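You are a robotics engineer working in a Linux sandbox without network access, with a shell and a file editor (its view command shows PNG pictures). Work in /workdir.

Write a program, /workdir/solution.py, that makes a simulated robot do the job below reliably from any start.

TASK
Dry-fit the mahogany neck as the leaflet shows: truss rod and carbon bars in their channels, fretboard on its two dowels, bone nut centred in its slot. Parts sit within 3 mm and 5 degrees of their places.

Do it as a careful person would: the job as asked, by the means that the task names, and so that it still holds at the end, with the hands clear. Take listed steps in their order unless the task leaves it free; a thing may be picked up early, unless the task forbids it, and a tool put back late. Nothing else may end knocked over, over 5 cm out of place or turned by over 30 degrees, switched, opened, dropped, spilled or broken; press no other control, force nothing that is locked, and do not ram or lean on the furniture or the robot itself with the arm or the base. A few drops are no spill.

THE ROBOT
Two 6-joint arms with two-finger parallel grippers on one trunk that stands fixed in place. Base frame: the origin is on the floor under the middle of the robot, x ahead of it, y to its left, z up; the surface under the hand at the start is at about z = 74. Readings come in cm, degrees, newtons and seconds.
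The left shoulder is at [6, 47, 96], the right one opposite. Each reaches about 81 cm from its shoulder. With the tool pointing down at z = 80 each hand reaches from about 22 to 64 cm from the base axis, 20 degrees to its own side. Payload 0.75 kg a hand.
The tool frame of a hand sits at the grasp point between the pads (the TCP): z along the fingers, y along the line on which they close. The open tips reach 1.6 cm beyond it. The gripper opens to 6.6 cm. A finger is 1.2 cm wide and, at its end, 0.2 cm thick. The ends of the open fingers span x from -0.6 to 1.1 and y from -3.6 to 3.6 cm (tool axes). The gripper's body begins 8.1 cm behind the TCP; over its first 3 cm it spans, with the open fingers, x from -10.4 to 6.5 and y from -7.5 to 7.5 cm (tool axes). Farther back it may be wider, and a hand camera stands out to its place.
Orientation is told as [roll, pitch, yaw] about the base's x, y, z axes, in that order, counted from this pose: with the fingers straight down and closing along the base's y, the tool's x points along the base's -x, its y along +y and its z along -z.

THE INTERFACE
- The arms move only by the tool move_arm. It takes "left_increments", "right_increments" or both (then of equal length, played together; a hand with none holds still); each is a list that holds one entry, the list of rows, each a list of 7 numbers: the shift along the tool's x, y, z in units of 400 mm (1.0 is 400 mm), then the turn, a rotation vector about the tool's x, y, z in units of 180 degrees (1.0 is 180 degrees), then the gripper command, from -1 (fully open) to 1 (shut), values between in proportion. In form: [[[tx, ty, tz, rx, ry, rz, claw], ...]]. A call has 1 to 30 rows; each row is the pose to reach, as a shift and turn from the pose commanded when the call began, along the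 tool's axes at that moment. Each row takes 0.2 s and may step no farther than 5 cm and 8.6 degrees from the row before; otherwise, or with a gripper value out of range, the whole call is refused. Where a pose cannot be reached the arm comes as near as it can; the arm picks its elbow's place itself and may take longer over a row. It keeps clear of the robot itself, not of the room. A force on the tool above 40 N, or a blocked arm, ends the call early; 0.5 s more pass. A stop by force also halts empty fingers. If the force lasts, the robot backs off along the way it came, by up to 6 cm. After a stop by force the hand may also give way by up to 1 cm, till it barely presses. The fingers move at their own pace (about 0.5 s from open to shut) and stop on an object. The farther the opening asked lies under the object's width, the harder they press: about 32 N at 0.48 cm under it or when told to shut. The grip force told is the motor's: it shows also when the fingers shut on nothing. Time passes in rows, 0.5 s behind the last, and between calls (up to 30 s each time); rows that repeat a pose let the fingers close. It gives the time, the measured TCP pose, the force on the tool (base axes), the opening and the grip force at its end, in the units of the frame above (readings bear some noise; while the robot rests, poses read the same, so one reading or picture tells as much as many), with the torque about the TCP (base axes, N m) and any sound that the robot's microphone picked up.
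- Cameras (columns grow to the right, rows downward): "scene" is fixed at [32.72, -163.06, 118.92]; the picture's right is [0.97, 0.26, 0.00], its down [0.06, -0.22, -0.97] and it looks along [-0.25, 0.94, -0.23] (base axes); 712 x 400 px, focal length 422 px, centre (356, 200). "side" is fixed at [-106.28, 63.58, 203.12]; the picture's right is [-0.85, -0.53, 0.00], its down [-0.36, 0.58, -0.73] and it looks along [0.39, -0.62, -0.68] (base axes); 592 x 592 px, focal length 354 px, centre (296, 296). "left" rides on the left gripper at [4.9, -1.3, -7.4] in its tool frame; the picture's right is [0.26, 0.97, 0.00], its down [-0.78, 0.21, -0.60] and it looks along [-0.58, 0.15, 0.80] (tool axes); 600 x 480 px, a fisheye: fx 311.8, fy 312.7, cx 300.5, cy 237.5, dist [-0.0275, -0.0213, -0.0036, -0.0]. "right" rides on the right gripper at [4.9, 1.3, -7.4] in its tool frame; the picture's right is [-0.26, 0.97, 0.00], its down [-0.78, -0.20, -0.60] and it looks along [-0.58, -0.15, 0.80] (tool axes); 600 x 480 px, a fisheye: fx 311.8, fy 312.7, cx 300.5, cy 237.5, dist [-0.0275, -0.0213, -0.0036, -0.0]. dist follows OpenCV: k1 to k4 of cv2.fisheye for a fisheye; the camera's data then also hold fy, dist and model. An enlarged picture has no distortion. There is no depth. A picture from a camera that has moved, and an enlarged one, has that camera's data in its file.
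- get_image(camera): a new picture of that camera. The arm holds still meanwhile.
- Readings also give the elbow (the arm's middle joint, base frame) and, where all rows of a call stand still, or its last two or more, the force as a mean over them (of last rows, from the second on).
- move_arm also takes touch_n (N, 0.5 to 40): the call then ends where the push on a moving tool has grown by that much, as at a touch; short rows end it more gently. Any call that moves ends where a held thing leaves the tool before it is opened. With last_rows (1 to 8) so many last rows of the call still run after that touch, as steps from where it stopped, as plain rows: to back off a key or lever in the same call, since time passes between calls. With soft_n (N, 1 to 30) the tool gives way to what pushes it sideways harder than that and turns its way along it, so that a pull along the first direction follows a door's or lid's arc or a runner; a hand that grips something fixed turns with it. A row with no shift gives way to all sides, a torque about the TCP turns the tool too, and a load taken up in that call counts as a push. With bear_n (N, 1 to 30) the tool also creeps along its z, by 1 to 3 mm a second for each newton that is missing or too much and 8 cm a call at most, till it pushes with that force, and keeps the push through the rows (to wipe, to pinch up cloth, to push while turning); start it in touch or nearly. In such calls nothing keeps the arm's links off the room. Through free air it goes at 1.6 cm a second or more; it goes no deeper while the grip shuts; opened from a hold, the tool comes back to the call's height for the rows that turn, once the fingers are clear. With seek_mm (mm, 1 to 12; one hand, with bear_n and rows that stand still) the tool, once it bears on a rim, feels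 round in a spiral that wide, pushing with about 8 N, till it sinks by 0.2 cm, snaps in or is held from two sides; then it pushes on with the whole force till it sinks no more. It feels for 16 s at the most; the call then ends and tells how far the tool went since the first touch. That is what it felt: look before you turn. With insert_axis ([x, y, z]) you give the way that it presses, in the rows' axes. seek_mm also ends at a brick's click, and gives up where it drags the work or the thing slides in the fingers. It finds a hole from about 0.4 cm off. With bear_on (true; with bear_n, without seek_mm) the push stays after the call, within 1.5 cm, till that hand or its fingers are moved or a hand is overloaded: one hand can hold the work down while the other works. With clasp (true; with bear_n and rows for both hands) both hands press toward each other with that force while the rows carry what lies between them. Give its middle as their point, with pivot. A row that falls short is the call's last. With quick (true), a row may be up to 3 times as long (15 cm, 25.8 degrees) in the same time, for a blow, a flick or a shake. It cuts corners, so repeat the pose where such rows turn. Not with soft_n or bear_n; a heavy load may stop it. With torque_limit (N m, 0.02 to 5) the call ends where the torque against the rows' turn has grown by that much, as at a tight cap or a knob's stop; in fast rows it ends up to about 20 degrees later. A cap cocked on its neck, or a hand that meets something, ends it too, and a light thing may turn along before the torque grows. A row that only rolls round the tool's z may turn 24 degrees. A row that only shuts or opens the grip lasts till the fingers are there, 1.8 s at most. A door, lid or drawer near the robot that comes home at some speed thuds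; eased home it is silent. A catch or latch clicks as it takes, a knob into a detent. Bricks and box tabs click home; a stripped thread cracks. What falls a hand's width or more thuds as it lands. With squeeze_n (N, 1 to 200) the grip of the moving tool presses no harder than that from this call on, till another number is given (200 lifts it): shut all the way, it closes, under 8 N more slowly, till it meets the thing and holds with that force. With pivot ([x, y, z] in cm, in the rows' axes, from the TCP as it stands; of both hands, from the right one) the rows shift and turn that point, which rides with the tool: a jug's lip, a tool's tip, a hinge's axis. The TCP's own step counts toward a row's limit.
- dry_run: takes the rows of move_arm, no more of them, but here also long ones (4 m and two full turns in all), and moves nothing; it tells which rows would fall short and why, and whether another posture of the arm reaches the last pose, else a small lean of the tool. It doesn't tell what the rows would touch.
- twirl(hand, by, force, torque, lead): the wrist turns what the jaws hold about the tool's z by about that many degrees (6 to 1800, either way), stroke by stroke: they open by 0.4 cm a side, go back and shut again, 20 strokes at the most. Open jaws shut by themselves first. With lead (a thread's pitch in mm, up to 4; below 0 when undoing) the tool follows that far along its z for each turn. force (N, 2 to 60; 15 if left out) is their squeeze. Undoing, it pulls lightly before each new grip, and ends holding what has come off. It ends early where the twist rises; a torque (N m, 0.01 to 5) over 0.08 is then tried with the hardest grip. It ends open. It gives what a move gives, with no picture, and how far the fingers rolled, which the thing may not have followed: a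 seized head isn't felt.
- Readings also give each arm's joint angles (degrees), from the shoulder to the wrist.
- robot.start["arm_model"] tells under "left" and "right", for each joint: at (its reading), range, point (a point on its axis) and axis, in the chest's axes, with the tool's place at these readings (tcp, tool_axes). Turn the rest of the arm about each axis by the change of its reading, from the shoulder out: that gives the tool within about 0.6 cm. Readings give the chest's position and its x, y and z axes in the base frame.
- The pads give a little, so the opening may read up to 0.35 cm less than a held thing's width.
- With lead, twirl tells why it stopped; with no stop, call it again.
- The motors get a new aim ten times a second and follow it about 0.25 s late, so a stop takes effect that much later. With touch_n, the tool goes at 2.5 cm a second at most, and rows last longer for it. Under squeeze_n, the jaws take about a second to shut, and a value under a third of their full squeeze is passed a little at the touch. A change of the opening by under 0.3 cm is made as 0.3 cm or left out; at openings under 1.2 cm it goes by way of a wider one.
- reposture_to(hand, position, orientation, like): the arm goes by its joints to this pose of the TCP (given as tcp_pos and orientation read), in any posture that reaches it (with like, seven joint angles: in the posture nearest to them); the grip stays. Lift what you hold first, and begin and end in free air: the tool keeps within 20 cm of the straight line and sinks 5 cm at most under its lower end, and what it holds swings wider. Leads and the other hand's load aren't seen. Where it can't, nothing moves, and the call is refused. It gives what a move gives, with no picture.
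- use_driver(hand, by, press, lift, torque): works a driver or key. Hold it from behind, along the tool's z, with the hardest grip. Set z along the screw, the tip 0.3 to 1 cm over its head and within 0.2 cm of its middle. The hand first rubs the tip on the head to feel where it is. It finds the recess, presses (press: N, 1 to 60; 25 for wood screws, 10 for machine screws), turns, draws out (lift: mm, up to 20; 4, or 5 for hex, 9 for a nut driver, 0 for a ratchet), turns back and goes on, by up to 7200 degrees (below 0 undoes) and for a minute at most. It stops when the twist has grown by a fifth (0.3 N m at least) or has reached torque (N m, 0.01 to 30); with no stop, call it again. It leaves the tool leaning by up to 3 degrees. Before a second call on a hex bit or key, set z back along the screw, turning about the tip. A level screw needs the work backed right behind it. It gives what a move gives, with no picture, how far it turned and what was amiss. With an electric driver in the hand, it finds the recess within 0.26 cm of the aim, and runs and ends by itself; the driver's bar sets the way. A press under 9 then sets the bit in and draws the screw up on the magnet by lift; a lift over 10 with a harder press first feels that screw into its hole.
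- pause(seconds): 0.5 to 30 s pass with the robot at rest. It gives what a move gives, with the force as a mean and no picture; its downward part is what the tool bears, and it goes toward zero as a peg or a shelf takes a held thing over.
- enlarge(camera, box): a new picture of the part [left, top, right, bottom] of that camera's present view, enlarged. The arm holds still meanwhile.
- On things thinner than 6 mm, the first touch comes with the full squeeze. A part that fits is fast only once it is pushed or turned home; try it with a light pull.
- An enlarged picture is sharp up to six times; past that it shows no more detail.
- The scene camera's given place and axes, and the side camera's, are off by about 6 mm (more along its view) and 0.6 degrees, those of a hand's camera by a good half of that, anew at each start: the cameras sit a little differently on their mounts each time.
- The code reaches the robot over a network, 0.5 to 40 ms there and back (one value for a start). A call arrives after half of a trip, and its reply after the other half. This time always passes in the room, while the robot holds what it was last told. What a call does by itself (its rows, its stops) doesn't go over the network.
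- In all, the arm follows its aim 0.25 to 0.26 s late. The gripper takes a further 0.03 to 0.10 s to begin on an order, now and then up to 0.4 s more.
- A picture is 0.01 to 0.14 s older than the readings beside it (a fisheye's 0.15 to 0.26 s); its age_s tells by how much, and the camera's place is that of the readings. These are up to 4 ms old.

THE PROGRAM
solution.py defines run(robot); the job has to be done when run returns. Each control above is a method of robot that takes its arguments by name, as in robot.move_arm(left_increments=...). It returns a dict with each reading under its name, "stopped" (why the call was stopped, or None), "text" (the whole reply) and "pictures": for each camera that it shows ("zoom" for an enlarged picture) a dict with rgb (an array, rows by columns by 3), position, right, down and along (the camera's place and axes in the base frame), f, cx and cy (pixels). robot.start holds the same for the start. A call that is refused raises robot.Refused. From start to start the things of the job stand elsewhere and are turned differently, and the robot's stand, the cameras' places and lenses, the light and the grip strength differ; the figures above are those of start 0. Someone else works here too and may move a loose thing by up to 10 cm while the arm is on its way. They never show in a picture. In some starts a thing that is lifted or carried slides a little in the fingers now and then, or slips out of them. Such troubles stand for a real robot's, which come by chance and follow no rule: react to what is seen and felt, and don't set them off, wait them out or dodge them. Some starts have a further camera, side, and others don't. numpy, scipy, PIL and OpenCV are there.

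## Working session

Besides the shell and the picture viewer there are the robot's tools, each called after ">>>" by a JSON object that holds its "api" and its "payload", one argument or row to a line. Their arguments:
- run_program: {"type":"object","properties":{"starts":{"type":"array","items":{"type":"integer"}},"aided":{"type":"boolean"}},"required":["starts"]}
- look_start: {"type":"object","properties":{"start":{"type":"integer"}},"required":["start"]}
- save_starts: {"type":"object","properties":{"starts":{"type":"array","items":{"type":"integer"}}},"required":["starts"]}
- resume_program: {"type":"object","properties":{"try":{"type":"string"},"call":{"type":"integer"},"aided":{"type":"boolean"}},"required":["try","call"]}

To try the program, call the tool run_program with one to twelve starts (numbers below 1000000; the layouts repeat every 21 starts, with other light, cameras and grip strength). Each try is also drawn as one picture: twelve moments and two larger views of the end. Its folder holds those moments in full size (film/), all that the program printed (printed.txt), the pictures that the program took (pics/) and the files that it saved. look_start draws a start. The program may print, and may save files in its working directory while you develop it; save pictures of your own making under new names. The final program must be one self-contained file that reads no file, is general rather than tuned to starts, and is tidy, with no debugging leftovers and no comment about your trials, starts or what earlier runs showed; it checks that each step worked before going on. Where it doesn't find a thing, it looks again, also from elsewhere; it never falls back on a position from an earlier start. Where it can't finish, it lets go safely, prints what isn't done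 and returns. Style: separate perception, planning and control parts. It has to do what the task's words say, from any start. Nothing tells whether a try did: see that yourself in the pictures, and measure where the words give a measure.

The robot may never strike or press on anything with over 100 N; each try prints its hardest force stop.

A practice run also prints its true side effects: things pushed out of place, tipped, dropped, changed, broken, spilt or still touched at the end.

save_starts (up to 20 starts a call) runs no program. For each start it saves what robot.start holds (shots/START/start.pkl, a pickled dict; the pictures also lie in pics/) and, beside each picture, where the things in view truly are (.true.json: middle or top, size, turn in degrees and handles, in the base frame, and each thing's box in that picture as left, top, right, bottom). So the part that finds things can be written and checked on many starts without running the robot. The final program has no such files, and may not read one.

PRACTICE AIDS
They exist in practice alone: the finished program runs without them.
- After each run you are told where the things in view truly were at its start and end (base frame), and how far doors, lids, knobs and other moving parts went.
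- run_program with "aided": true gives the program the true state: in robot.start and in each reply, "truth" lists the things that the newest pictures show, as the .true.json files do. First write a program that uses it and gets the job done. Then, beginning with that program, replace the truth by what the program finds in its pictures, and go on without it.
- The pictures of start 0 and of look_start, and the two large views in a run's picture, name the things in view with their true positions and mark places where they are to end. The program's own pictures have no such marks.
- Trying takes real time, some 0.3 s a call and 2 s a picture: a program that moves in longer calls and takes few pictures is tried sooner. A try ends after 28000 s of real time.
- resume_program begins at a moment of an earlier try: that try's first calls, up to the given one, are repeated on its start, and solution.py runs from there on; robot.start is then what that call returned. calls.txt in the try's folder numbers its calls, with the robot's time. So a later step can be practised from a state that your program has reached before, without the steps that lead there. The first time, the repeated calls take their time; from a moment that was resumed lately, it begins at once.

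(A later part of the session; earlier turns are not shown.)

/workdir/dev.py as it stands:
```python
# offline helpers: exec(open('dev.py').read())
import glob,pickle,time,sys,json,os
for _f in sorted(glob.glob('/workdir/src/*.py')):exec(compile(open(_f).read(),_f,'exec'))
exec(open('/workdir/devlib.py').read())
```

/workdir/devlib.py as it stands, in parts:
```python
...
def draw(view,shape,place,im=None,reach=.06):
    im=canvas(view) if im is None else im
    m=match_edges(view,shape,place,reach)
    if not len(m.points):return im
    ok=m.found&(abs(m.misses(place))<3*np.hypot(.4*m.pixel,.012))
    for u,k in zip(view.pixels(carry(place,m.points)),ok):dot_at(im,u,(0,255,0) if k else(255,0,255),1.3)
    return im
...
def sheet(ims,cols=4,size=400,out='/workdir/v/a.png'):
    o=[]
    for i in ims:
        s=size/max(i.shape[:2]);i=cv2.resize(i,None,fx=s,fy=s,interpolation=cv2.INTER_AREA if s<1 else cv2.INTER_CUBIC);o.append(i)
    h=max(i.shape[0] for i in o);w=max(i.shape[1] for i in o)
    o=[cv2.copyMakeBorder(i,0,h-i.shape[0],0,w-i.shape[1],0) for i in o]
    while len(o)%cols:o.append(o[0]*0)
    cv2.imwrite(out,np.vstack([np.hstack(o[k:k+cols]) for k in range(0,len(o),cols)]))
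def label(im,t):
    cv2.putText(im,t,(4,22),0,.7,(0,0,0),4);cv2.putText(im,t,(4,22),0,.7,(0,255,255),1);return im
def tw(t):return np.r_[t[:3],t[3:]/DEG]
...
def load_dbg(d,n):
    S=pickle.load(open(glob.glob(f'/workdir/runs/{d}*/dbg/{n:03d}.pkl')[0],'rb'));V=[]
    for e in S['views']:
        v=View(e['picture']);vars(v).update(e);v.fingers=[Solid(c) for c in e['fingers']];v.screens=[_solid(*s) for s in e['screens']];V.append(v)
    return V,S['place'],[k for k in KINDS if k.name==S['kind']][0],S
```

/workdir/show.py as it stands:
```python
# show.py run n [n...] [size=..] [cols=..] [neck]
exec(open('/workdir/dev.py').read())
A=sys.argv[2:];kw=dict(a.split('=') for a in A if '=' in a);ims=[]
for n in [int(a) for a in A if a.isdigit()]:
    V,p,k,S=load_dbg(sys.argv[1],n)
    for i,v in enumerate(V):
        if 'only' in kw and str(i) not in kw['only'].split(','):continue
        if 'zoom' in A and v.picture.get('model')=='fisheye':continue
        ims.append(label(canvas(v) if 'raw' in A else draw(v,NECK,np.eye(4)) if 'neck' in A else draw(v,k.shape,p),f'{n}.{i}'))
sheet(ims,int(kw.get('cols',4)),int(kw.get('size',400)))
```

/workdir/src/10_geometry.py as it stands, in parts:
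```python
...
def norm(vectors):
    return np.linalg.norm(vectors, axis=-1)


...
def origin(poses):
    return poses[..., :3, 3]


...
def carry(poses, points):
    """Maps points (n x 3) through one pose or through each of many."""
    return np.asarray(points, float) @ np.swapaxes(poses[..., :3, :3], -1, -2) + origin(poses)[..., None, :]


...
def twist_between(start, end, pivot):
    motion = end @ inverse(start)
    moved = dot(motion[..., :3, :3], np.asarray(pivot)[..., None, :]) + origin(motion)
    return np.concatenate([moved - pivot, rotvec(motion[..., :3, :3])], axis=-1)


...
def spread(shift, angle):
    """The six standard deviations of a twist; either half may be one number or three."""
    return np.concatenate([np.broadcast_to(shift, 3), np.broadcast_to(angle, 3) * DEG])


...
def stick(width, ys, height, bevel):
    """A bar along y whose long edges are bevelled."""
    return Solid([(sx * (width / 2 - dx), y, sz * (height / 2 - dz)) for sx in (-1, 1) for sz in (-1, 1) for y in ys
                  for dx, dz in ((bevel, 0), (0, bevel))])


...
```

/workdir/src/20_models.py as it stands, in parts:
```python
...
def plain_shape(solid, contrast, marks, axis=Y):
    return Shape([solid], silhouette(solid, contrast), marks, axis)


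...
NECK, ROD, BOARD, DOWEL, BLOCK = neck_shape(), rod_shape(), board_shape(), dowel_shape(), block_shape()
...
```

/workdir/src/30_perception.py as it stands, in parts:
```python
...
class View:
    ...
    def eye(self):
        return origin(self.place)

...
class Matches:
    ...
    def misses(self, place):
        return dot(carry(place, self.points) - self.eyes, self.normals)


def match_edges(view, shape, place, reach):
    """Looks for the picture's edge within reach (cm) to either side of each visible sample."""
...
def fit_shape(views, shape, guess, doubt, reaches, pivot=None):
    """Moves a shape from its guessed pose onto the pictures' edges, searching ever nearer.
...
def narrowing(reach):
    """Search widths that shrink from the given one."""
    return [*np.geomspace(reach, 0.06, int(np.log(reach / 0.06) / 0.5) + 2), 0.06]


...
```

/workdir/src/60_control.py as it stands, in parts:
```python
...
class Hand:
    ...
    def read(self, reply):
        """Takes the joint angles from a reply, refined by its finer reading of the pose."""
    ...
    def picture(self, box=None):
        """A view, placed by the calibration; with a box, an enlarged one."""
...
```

View /workdir/v/a.png

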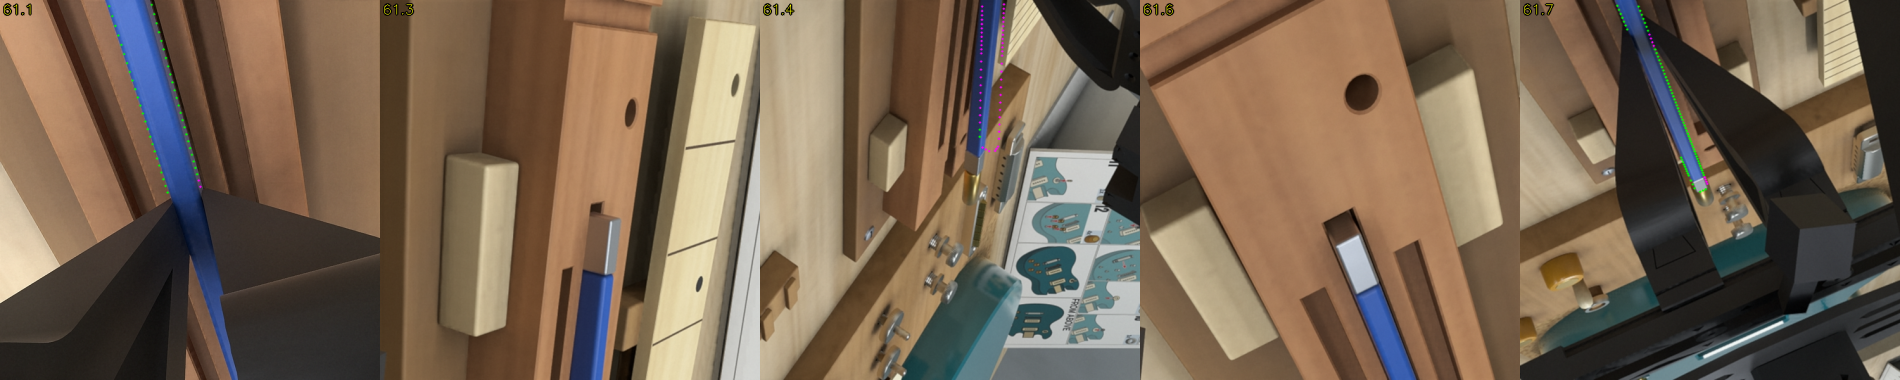

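```bash
cd /workdir; cat > refit.py <<'EOF'
# refit.py run n... : fit from the guess, draw
exec(open('/workdir/dev.py').read())
A=sys.argv[2:];kw=dict(a.split('=') for a in A if '=' in a);ims=[]
for n in [int(a) for a in A if a.isdigit()]:
    V,p,k,S=load_dbg(sys.argv[1],n)
    f=fit_shape(V,k.shape,S['guess'],spread((.1,.3,.3),(3,1.5,1)),narrowing(.5))
    print(n,'sup %.2f/%d x %.2f/%d'%(f.support,f.count,f.cross_support,f.cross_count),tw(twist_between(S['guess'],f.place,origin(f.place))),carry(f.place,k.marks).ravel())
    for i,v in enumerate(V):
        if 'only' in kw and str(i) not in kw['only'].split(','):continue
        if 'zoom' in A and v.picture.get('model')=='fisheye':continue
        ims.append(label(draw(v,k.shape,f.place),f'{n}.{i}'))
sheet(ims,int(kw.get('cols',4)),int(kw.get('size',400)))
EOF
python3 refit.py 020_start0 61 zoom cols=5 size=380; cp v/a.png v/b.png;python3 refit.py 020_start21 57 113 zoom cols=5 size=380; python3 -c "
import cv2,numpy as np;cv2.imwrite('v/a.png',np.vstack([cv2.imread('v/b.png'),cv2.imread('v/a.png')]))"
```

```text
61 sup 0.88/362 x 0.50/26 [-0.061  0.212  0.1    0.388 -0.074 -0.016] [ -0.005 -28.844   4.089  -0.011  10.935   2.819]
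57 sup 0.68/428 x 0.97/32 [-0.163 -0.081 -0.327  0.112 -0.448  0.426] [  1.222 -26.899   4.23    0.784   9.085   3.252]
113 sup 0.62/372 x 1.00/16 [-0.08  -0.318 -0.439  0.06  -0.035 -0.023] [  1.032 -27.19    4.224   1.159   8.789   3.002]
```

View /workdir/v/a.png

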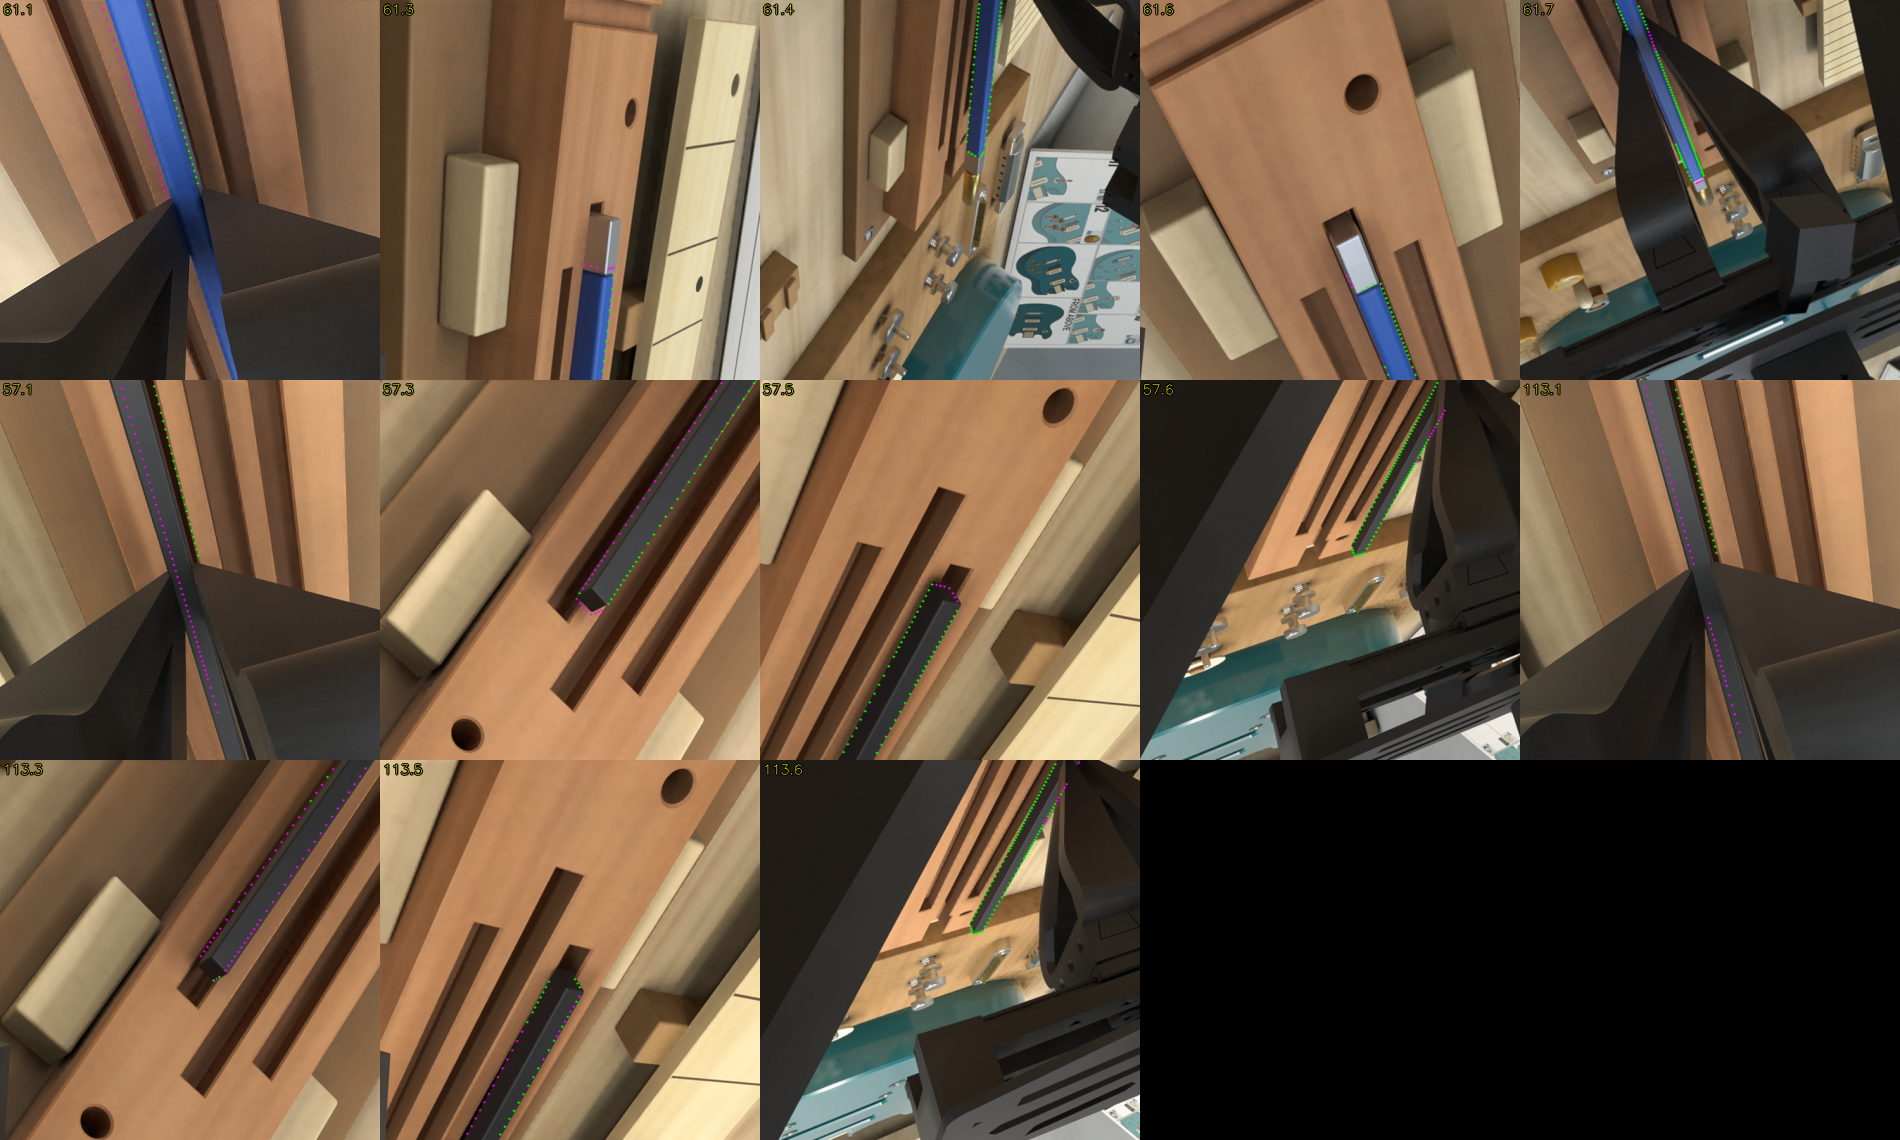

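```bash
cd /workdir; cat > /tmp/t2.py <<'EOF'
exec(open('/workdir/dev.py').read())
def ns(run):return [int(os.path.basename(f)[:3]) for f in sorted(glob.glob(f'/workdir/runs/{run}/dbg/*.pkl'))]
data=[(r,n,*load_dbg(r,n)) for r in('020_start21','020_start34') for n in ns(r) if n>=48][::2]
for c in([-.9,0,.45],[-1,0,.75],[-1,0,.88],[-1,0,1]):
    sh=plain_shape(stick(.5,(-18,18),.6,.04),np.array(c,float),None);o=[]
    for r,n,V,p,k,S in data:
        f=fit_shape(V,sh,S['guess'],spread((.1,.3,.3),(3,1.5,1)),narrowing(.5));o.append('%.2f/%.2f'%(f.support,f.cross_support))
    print(c,*o)
del data
for r,n in(('020_start0',48),('020_start0',57),('020_start0',73),('020_start0',97),('020_start5',57),('020_start5',105)):
    V,p,k,S=load_dbg(r,n);f=fit_shape(V,ROD,p,spread((.1,.3,.3),(3,1.5,1)),narrowing(.3));o=''
    for i,v in enumerate(V):
        if v.picture.get('model'):continue
        m=match_edges(v,ROD,f.place,.3)
        ny=m.normals@f.place[:3,1]
        for nm,sel in(('heel',m.points[:,1]<0),('head',m.points[:,1]>0)):
            for nn,s2 in(('top',m.points[:,2]>.44),('side',m.points[:,2]<=.44)):
                s=sel&s2&m.crosswise&m.found
                if s.any():o+=f' {i}{nm}-{nn} %.2f'%np.median(-m.misses(f.place)[s]/ny[s])
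    print(r,n,o)
EOF
python3 /tmp/t2.py
```

```text
[-0.9, 0, 0.45] 0.99/1.00 0.68/0.97 0.75/0.75 0.75/0.72 0.69/0.67 0.64/0.71 0.88/0.79 0.83/0.62 0.62/1.00 0.88/1.00 0.77/0.97
[-1, 0, 0.75] 0.99/1.00 0.74/0.78 0.82/0.59 0.66/0.67 0.71/0.69 0.69/0.68 0.91/0.86 0.86/0.69 0.72/0.78 0.88/1.00 0.80/0.97
[-1, 0, 0.88] 0.99/0.75 0.83/0.44 0.82/0.50 0.69/0.61 0.76/0.56 0.67/0.82 0.94/0.75 0.87/0.69 0.73/0.75 0.88/0.94 0.73/0.94
[-1, 0, 1] 0.99/0.88 0.83/0.47 0.82/0.50 0.69/0.61 0.75/0.53 0.65/0.82 0.93/0.75 0.87/0.69 0.82/0.59 0.79/0.69 0.69/0.84
020_start0 48 
020_start0 57  3head-top -0.03 4heel-top -0.18 4heel-side 0.31 6head-top 0.06 6head-side 0.04 7heel-top 0.05 7heel-side -0.02
020_start0 73  3head-top -0.02 4heel-top -0.20 4heel-side 0.22 6head-top 0.04 6head-side 0.04 7heel-top 0.03 7heel-side -0.03
020_start0 97  3head-top -0.11 4heel-top -0.21 6head-top -0.01 6head-side -0.01 7heel-top 0.08 7heel-side 0.02
020_start5 57  3head-top -0.15 4heel-top -0.23 4heel-side 2.47 6head-top -0.00 6head-side -0.00 7heel-top -0.01 7heel-side -0.04
020_start5 105  3head-top -0.13 4heel-top -0.19 6head-top 0.00 6head-side 0.01 7heel-top 0.01 7heel-side -0.03
```

```bash
cd /workdir; cat > /tmp/t3.py <<'EOF'
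exec(open('/workdir/dev.py').read())
bar=plain_shape(stick(.5,(-18,18),.6,.04),np.array([-1,0,.88]),None)
for r,n in(('020_start21',53),('020_start21',57),('020_start21',73),('020_start21',81),('020_start21',89),('020_start21',113),('020_start0',57),('020_start0',61),('020_start0',85),('020_start5',53)):
    V,p,k,S=load_dbg(r,n);sh=bar if k is BAR_KIND else ROD
    f=fit_shape(V,sh,S['guess'],spread((.1,.3,.3),(3,1.5,1)),narrowing(.5));o=''
    for i,v in enumerate(V):
        g=fit_shape([v],sh,f.place,spread(.3,(.01,.01,.01)),narrowing(.3))
        o+=' | %d %.2f %s'%(i,g.support,np.round(origin(g.place)-origin(f.place),2)) if not v.picture.get('model') and norm(v.eye-carry(f.place,[(0,18,0),(0,0,0)])).min()<30 and g.count>10 and i in(1,3,5,6) else ''
    print(r[4:],n,'%.2f'%f.support,o,[tuple(v.eye.round().astype(int).tolist()) for v in V if v.picture.get('model')])
EOF
python3 /tmp/t3.py; python3 show.py 020_start21 113 neck cols=4 size=470
```

```text
start21 53 0.94  | 1 1.00 [-0.02  0.    0.05] | 3 1.00 [-0.02  0.    0.03] | 6 1.00 [0.01 0.04 0.03] [(0, -13, 14), (-12, 18, 17), (4, 20, 20)]
start21 57 0.83  | 1 0.91 [0.01 0.   0.18] | 3 0.91 [ 0.03 -0.03  0.14] | 5 1.00 [-0.02  0.01  0.02] | 6 0.90 [-0.28 -0.14  0.31] [(0, -13, 13), (5, 20, 20), (-11, 18, 17)]
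start21 73 0.69  | 1 1.00 [0.09 0.   0.11] | 3 0.97 [-0.02 -0.01  0.02] | 6 1.00 [-0.01  0.09 -0.05] [(0, -12, 14), (-22, 14, 16), (0, 21, 20)]
start21 81 0.76  | 1 1.00 [0.14 0.   0.07] | 3 0.95 [-0.02 -0.03  0.03] | 6 1.00 [ 0.    0.07 -0.04] [(0, -12, 14), (-22, 14, 16), (0, 21, 20)]
start21 89 0.67  | 1 0.97 [0.13 0.   0.09] | 3 0.97 [-0.03 -0.13  0.08] | 6 1.00 [-0.    0.01  0.  ] [(0, -12, 14), (-22, 14, 16), (0, 21, 20)]
start21 113 0.73  | 1 1.00 [0.13 0.   0.08] | 3 1.00 [ 0.   -0.02  0.04] | 5 0.87 [-0.03  0.07  0.02] | 6 0.93 [-0.    0.02  0.  ] [(0, -12, 14), (5, 20, 20), (-11, 18, 16)]
start0 57 0.94  | 1 1.00 [0. 0. 0.] | 3 0.89 [ 0.01 -0.01  0.02] | 6 0.96 [ 0.01  0.05 -0.04] [(1, -6, 13), (-1, 22, 20), (-23, 15, 16)]
start0 61 0.88  | 1 1.00 [ 0.08 -0.   -0.01] | 3 0.94 [-0.02 -0.13  0.02] | 6 0.89 [-0.   -0.01 -0.01] [(1, -6, 12), (-23, 16, 15), (-1, 23, 19)]
start0 85 0.83  | 1 1.00 [ 0.07 -0.   -0.02] | 3 0.93 [-0.02 -0.1   0.03] | 6 0.92 [-0.02 -0.01  0.01] [(2, -5, 12), (-23, 16, 15), (-1, 22, 19)]
start5 53 0.74  | 1 1.00 [-0.16  0.    0.05] | 3 1.00 [ 0.   -0.01  0.  ] | 6 0.97 [ 0.   -0.04 -0.05] [(1, -6, 14), (-13, 19, 16), (-2, 22, 20)]
```

View /workdir/v/a.png

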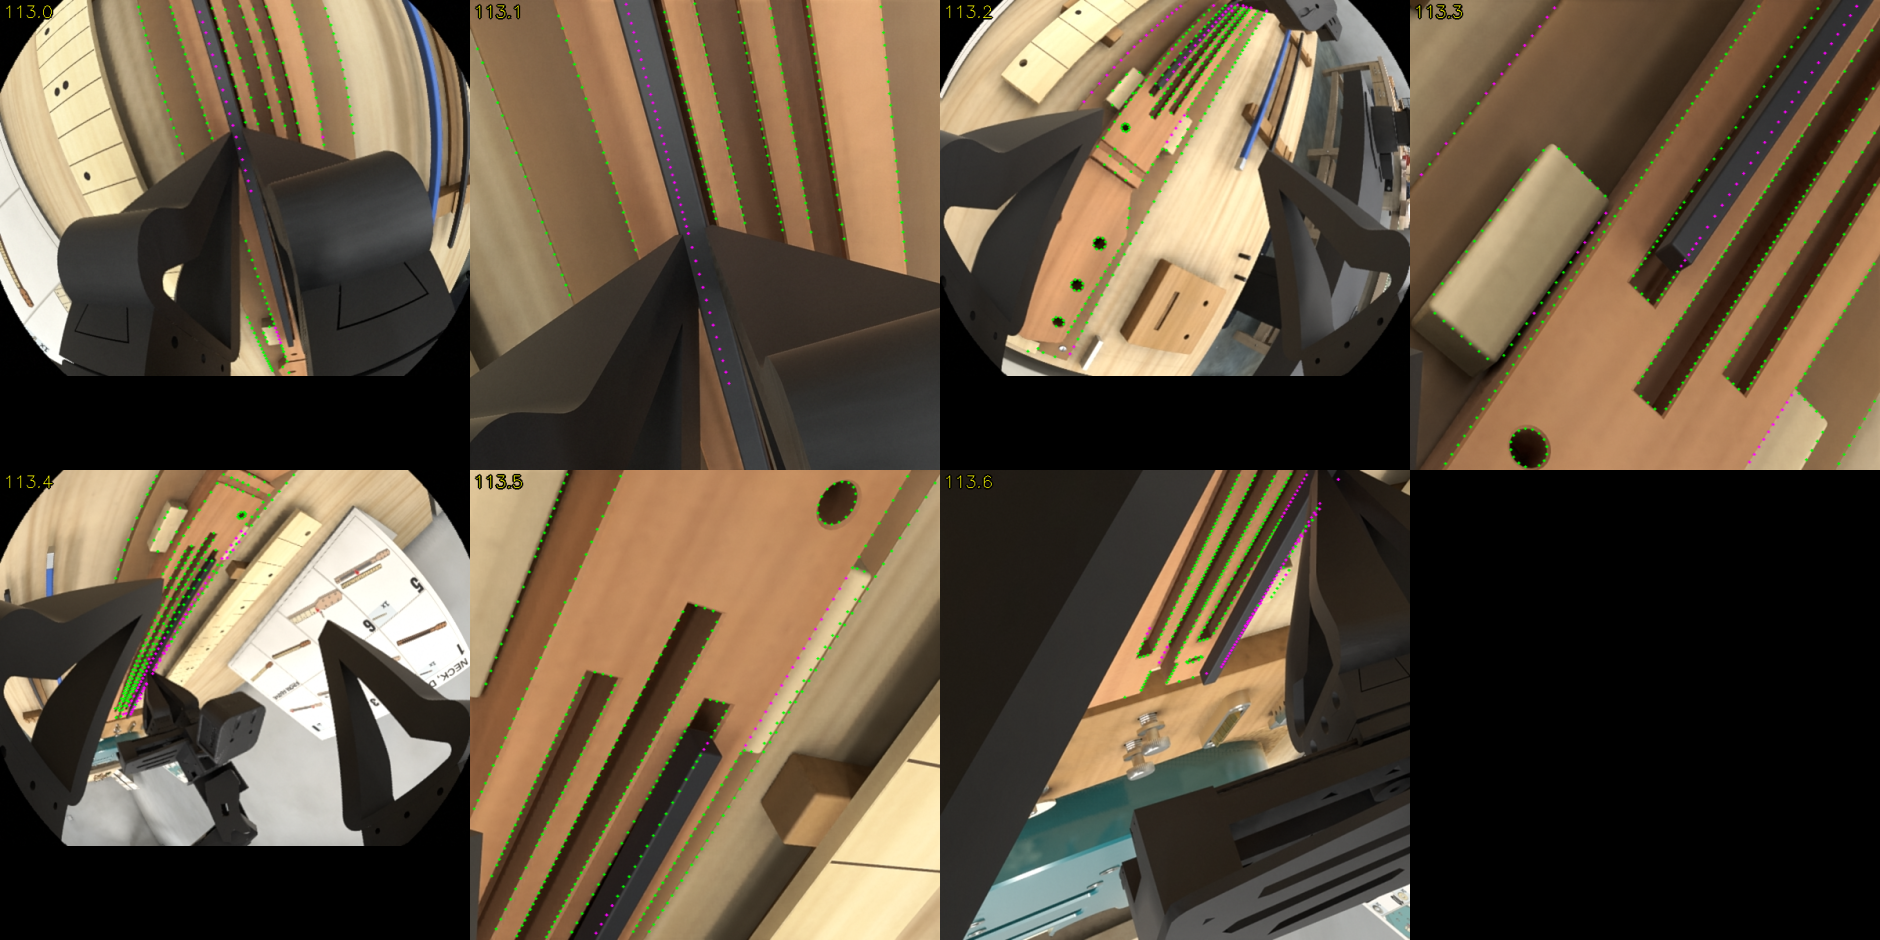

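```bash
cd /workdir; ls; wc -l src/*; cat src/00_head.py src/10_geometry.py
```

```text
build.py
dev.py
devlib.py
exp
hooks.py
log.sh
mock.py
mont.py
pics
plot.py
refit.py
runs
shots
show.py
solution.py
src
start0
sub.py
v
   21 src/00_head.py
  172 src/10_geometry.py
  241 src/20_models.py
  119 src/25_parts.py
  335 src/30_perception.py
  121 src/40_calibration.py
  201 src/50_planning.py
  123 src/60_control.py
  246 src/70_workshop.py
  106 src/80_job.py
 1685 total
"""Dry-fits a guitar neck: truss rod, two carbon bars, two dowels, fretboard and nut.

The parts of this file, in order: geometry, models, perception, calibration, planning, control, job.
Lengths are in cm and angles in radians. Poses are 4 x 4 matrices. Unless said otherwise they are in
the neck frame: origin on the bench under the middle of the neck, y from heel to head, z up.
"""
import itertools
from dataclasses import dataclass, field
from functools import cached_property

import cv2
import numpy as np
from scipy.linalg import block_diag
from scipy.ndimage import gaussian_filter1d, map_coordinates, maximum_filter
from scipy.spatial import ConvexHull
from scipy.spatial.transform import Rotation
from scipy.stats import siegelslopes


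class Trouble(Exception):
    """A step that did not work out."""
# ======================================================================================================
# Geometry
# ======================================================================================================
X, Y, Z = np.eye(3)
DEG = np.pi / 180


def norm(vectors):
    return np.linalg.norm(vectors, axis=-1)


def unit(vectors):
    return vectors / np.maximum(norm(vectors), 1e-12)[..., None]


def dot(a, b):
    return np.sum(a * b, axis=-1)


def turn(angle, axis):
    """Rotation matrices for one angle or an array of them."""
    vectors = np.asarray(angle, float)[..., None] * axis
    return Rotation.from_rotvec(vectors.reshape(-1, 3)).as_matrix().reshape(*vectors.shape, 3)


def rotvec(rotations):
    return Rotation.from_matrix(rotations.reshape(-1, 3, 3)).as_rotvec().reshape(rotations.shape[:-1])


def pose(position=(0, 0, 0), rotation=np.eye(3)):
    position = np.asarray(position, float)
    result = np.zeros(np.broadcast_shapes(position.shape[:-1], rotation.shape[:-2]) + (4, 4))
    result[..., :3, :3], result[..., :3, 3], result[..., 3, 3] = rotation, position, 1
    return result


def frame(position, *axes):
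    """A pose from three rounded axes."""
    return pose(position, Rotation.from_matrix(np.transpose(axes)).as_matrix())


def origin(poses):
    return poses[..., :3, 3]


def inverse(poses):
    back = np.swapaxes(poses[..., :3, :3], -1, -2)
    return pose(-dot(back, origin(poses)[..., None, :]), back)


def carry(poses, points):
    """Maps points (n x 3) through one pose or through each of many."""
    return np.asarray(points, float) @ np.swapaxes(poses[..., :3, :3], -1, -2) + origin(poses)[..., None, :]


def point(poses, local):
    return carry(poses, [local])[..., 0, :]


def shifted(poses, shift):
    return pose(shift) @ poses


def twisted(poses, twist, pivot):
    """Shifts by twist[:3] and turns by the rotation vector twist[3:] about the pivot."""
    twist = np.asarray(twist, float)
    rotation = turn(1.0, twist[..., 3:])
    return pose(pivot - dot(rotation, np.asarray(pivot)[..., None, :]) + twist[..., :3], rotation) @ poses


def twist_between(start, end, pivot):
    motion = end @ inverse(start)
    moved = dot(motion[..., :3, :3], np.asarray(pivot)[..., None, :]) + origin(motion)
    return np.concatenate([moved - pivot, rotvec(motion[..., :3, :3])], axis=-1)


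def between(start, end, step, angle, pivot=None):
    """Even steps from one pose (left out) to another, with the pivot on a straight line."""
    pivot = origin(start) if pivot is None else pivot
    twist = twist_between(start, end, pivot)
    way = norm(twist[:3]) + norm(twist[3:]) * norm(origin(start) - pivot)
    count = int(np.ceil(max(way / step, norm(twist[3:]) / angle, 1)))
    return twisted(start, np.outer(np.arange(1, count + 1) / count, twist), pivot)


def levelled(place):
    """The part of a pose's rotation that is about the vertical."""
    return turn(np.arctan2(-place[0, 1], place[1, 1]), Z)


def point_slopes(levers):
    """How points at these levers from the pivot move with a small twist: three rows for each."""
    return np.vstack([np.hstack([np.eye(3), np.cross(lever, np.eye(3))]) for lever in levers])


def spread(shift, angle):
    """The six standard deviations of a twist; either half may be one number or three."""
    return np.concatenate([np.broadcast_to(shift, 3), np.broadcast_to(angle, 3) * DEG])


class Solid:
    """A convex body."""

    def __init__(self, corners):
        self.corners = np.array(corners, float)
        planes = ConvexHull(self.corners).equations
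        self.planes = planes[np.unique(planes.round(4) + 0.0, axis=0, return_index=True)[1]]

    def at(self, place):
        moved = object.__new__(Solid)
        moved.corners, moved.planes = carry(place, self.corners), self.planes @ inverse(place)
        return moved

    def grown(self, margin):
        larger = object.__new__(Solid)
        larger.corners, larger.planes = self.corners, self.planes - (0, 0, 0, margin)
        return larger

    def heights(self, points):
        return points @ self.planes[:, :3].T + self.planes[:, 3]

    def distance(self, points):
        """A lower bound of each point's distance; negative inside."""
        return self.heights(points).max(axis=-1)

    def hides(self, eye, points, grow):
        """Tells for each point whether the sight line to it passes through the body."""
        near, far = self.heights(eye) - grow, self.heights(points) - grow
        cut = near / np.where(near == far, 1e-12, near - far)
        enters = np.where(near > 0, np.where(far < 0, cut, 1), 0).max(axis=-1)
        leaves = np.where((near <= 0) & (far > 0), cut, 1).min(axis=-1)
        return enters < leaves

    def ridges(self):
        """Yields each edge's two ends and the normals of the two faces that meet there."""
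        touches = abs(self.heights(self.corners)) < 1e-3
        for faces in itertools.combinations(range(len(self.planes)), 2):
            ends = self.corners[touches[:, faces].all(axis=1)]
            if len(ends) == 2:
                yield ends[0], ends[1], self.planes[faces, :3]

    def wires(self, step):
        """Points along the edges."""
        return np.vstack([np.linspace(a, b, int(norm(b - a) / step) + 2) for a, b, _ in self.ridges()])


def box(xs, ys, zs):
    return Solid(list(itertools.product(xs, ys, zs)))


def stick(width, ys, height, bevel):
    """A bar along y whose long edges are bevelled."""
    return Solid([(sx * (width / 2 - dx), y, sz * (height / 2 - dz)) for sx in (-1, 1) for sz in (-1, 1) for y in ys
                  for dx, dz in ((bevel, 0), (0, bevel))])


def slab(outline, zs):
    """A body that is symmetric in x, from its half widths along y."""
    return Solid([(side * x, y, z) for x, y in outline for side in (-1, 1) for z in zs])


def cylinder(radius, ends, axis, sides=12):
    rim = turn(np.arange(sides) * 2 * np.pi / sides, axis) @ (X * radius / np.cos(np.pi / sides) ** 0.5)
    return Solid(np.vstack([rim + end * axis for end in ends]))


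def clearance(points, solids):
    """The least distance from the points to the solids, as far as it is under 3 cm."""
    points = points.reshape(-1, 3)
    low, high = points.min(axis=0) - 3, points.max(axis=0) + 3
    near = (s for s in solids if np.all(s.corners.max(axis=0) > low) and np.all(s.corners.min(axis=0) < high))
    return min((solid.distance(points).min() for solid in near), default=3.0)
```

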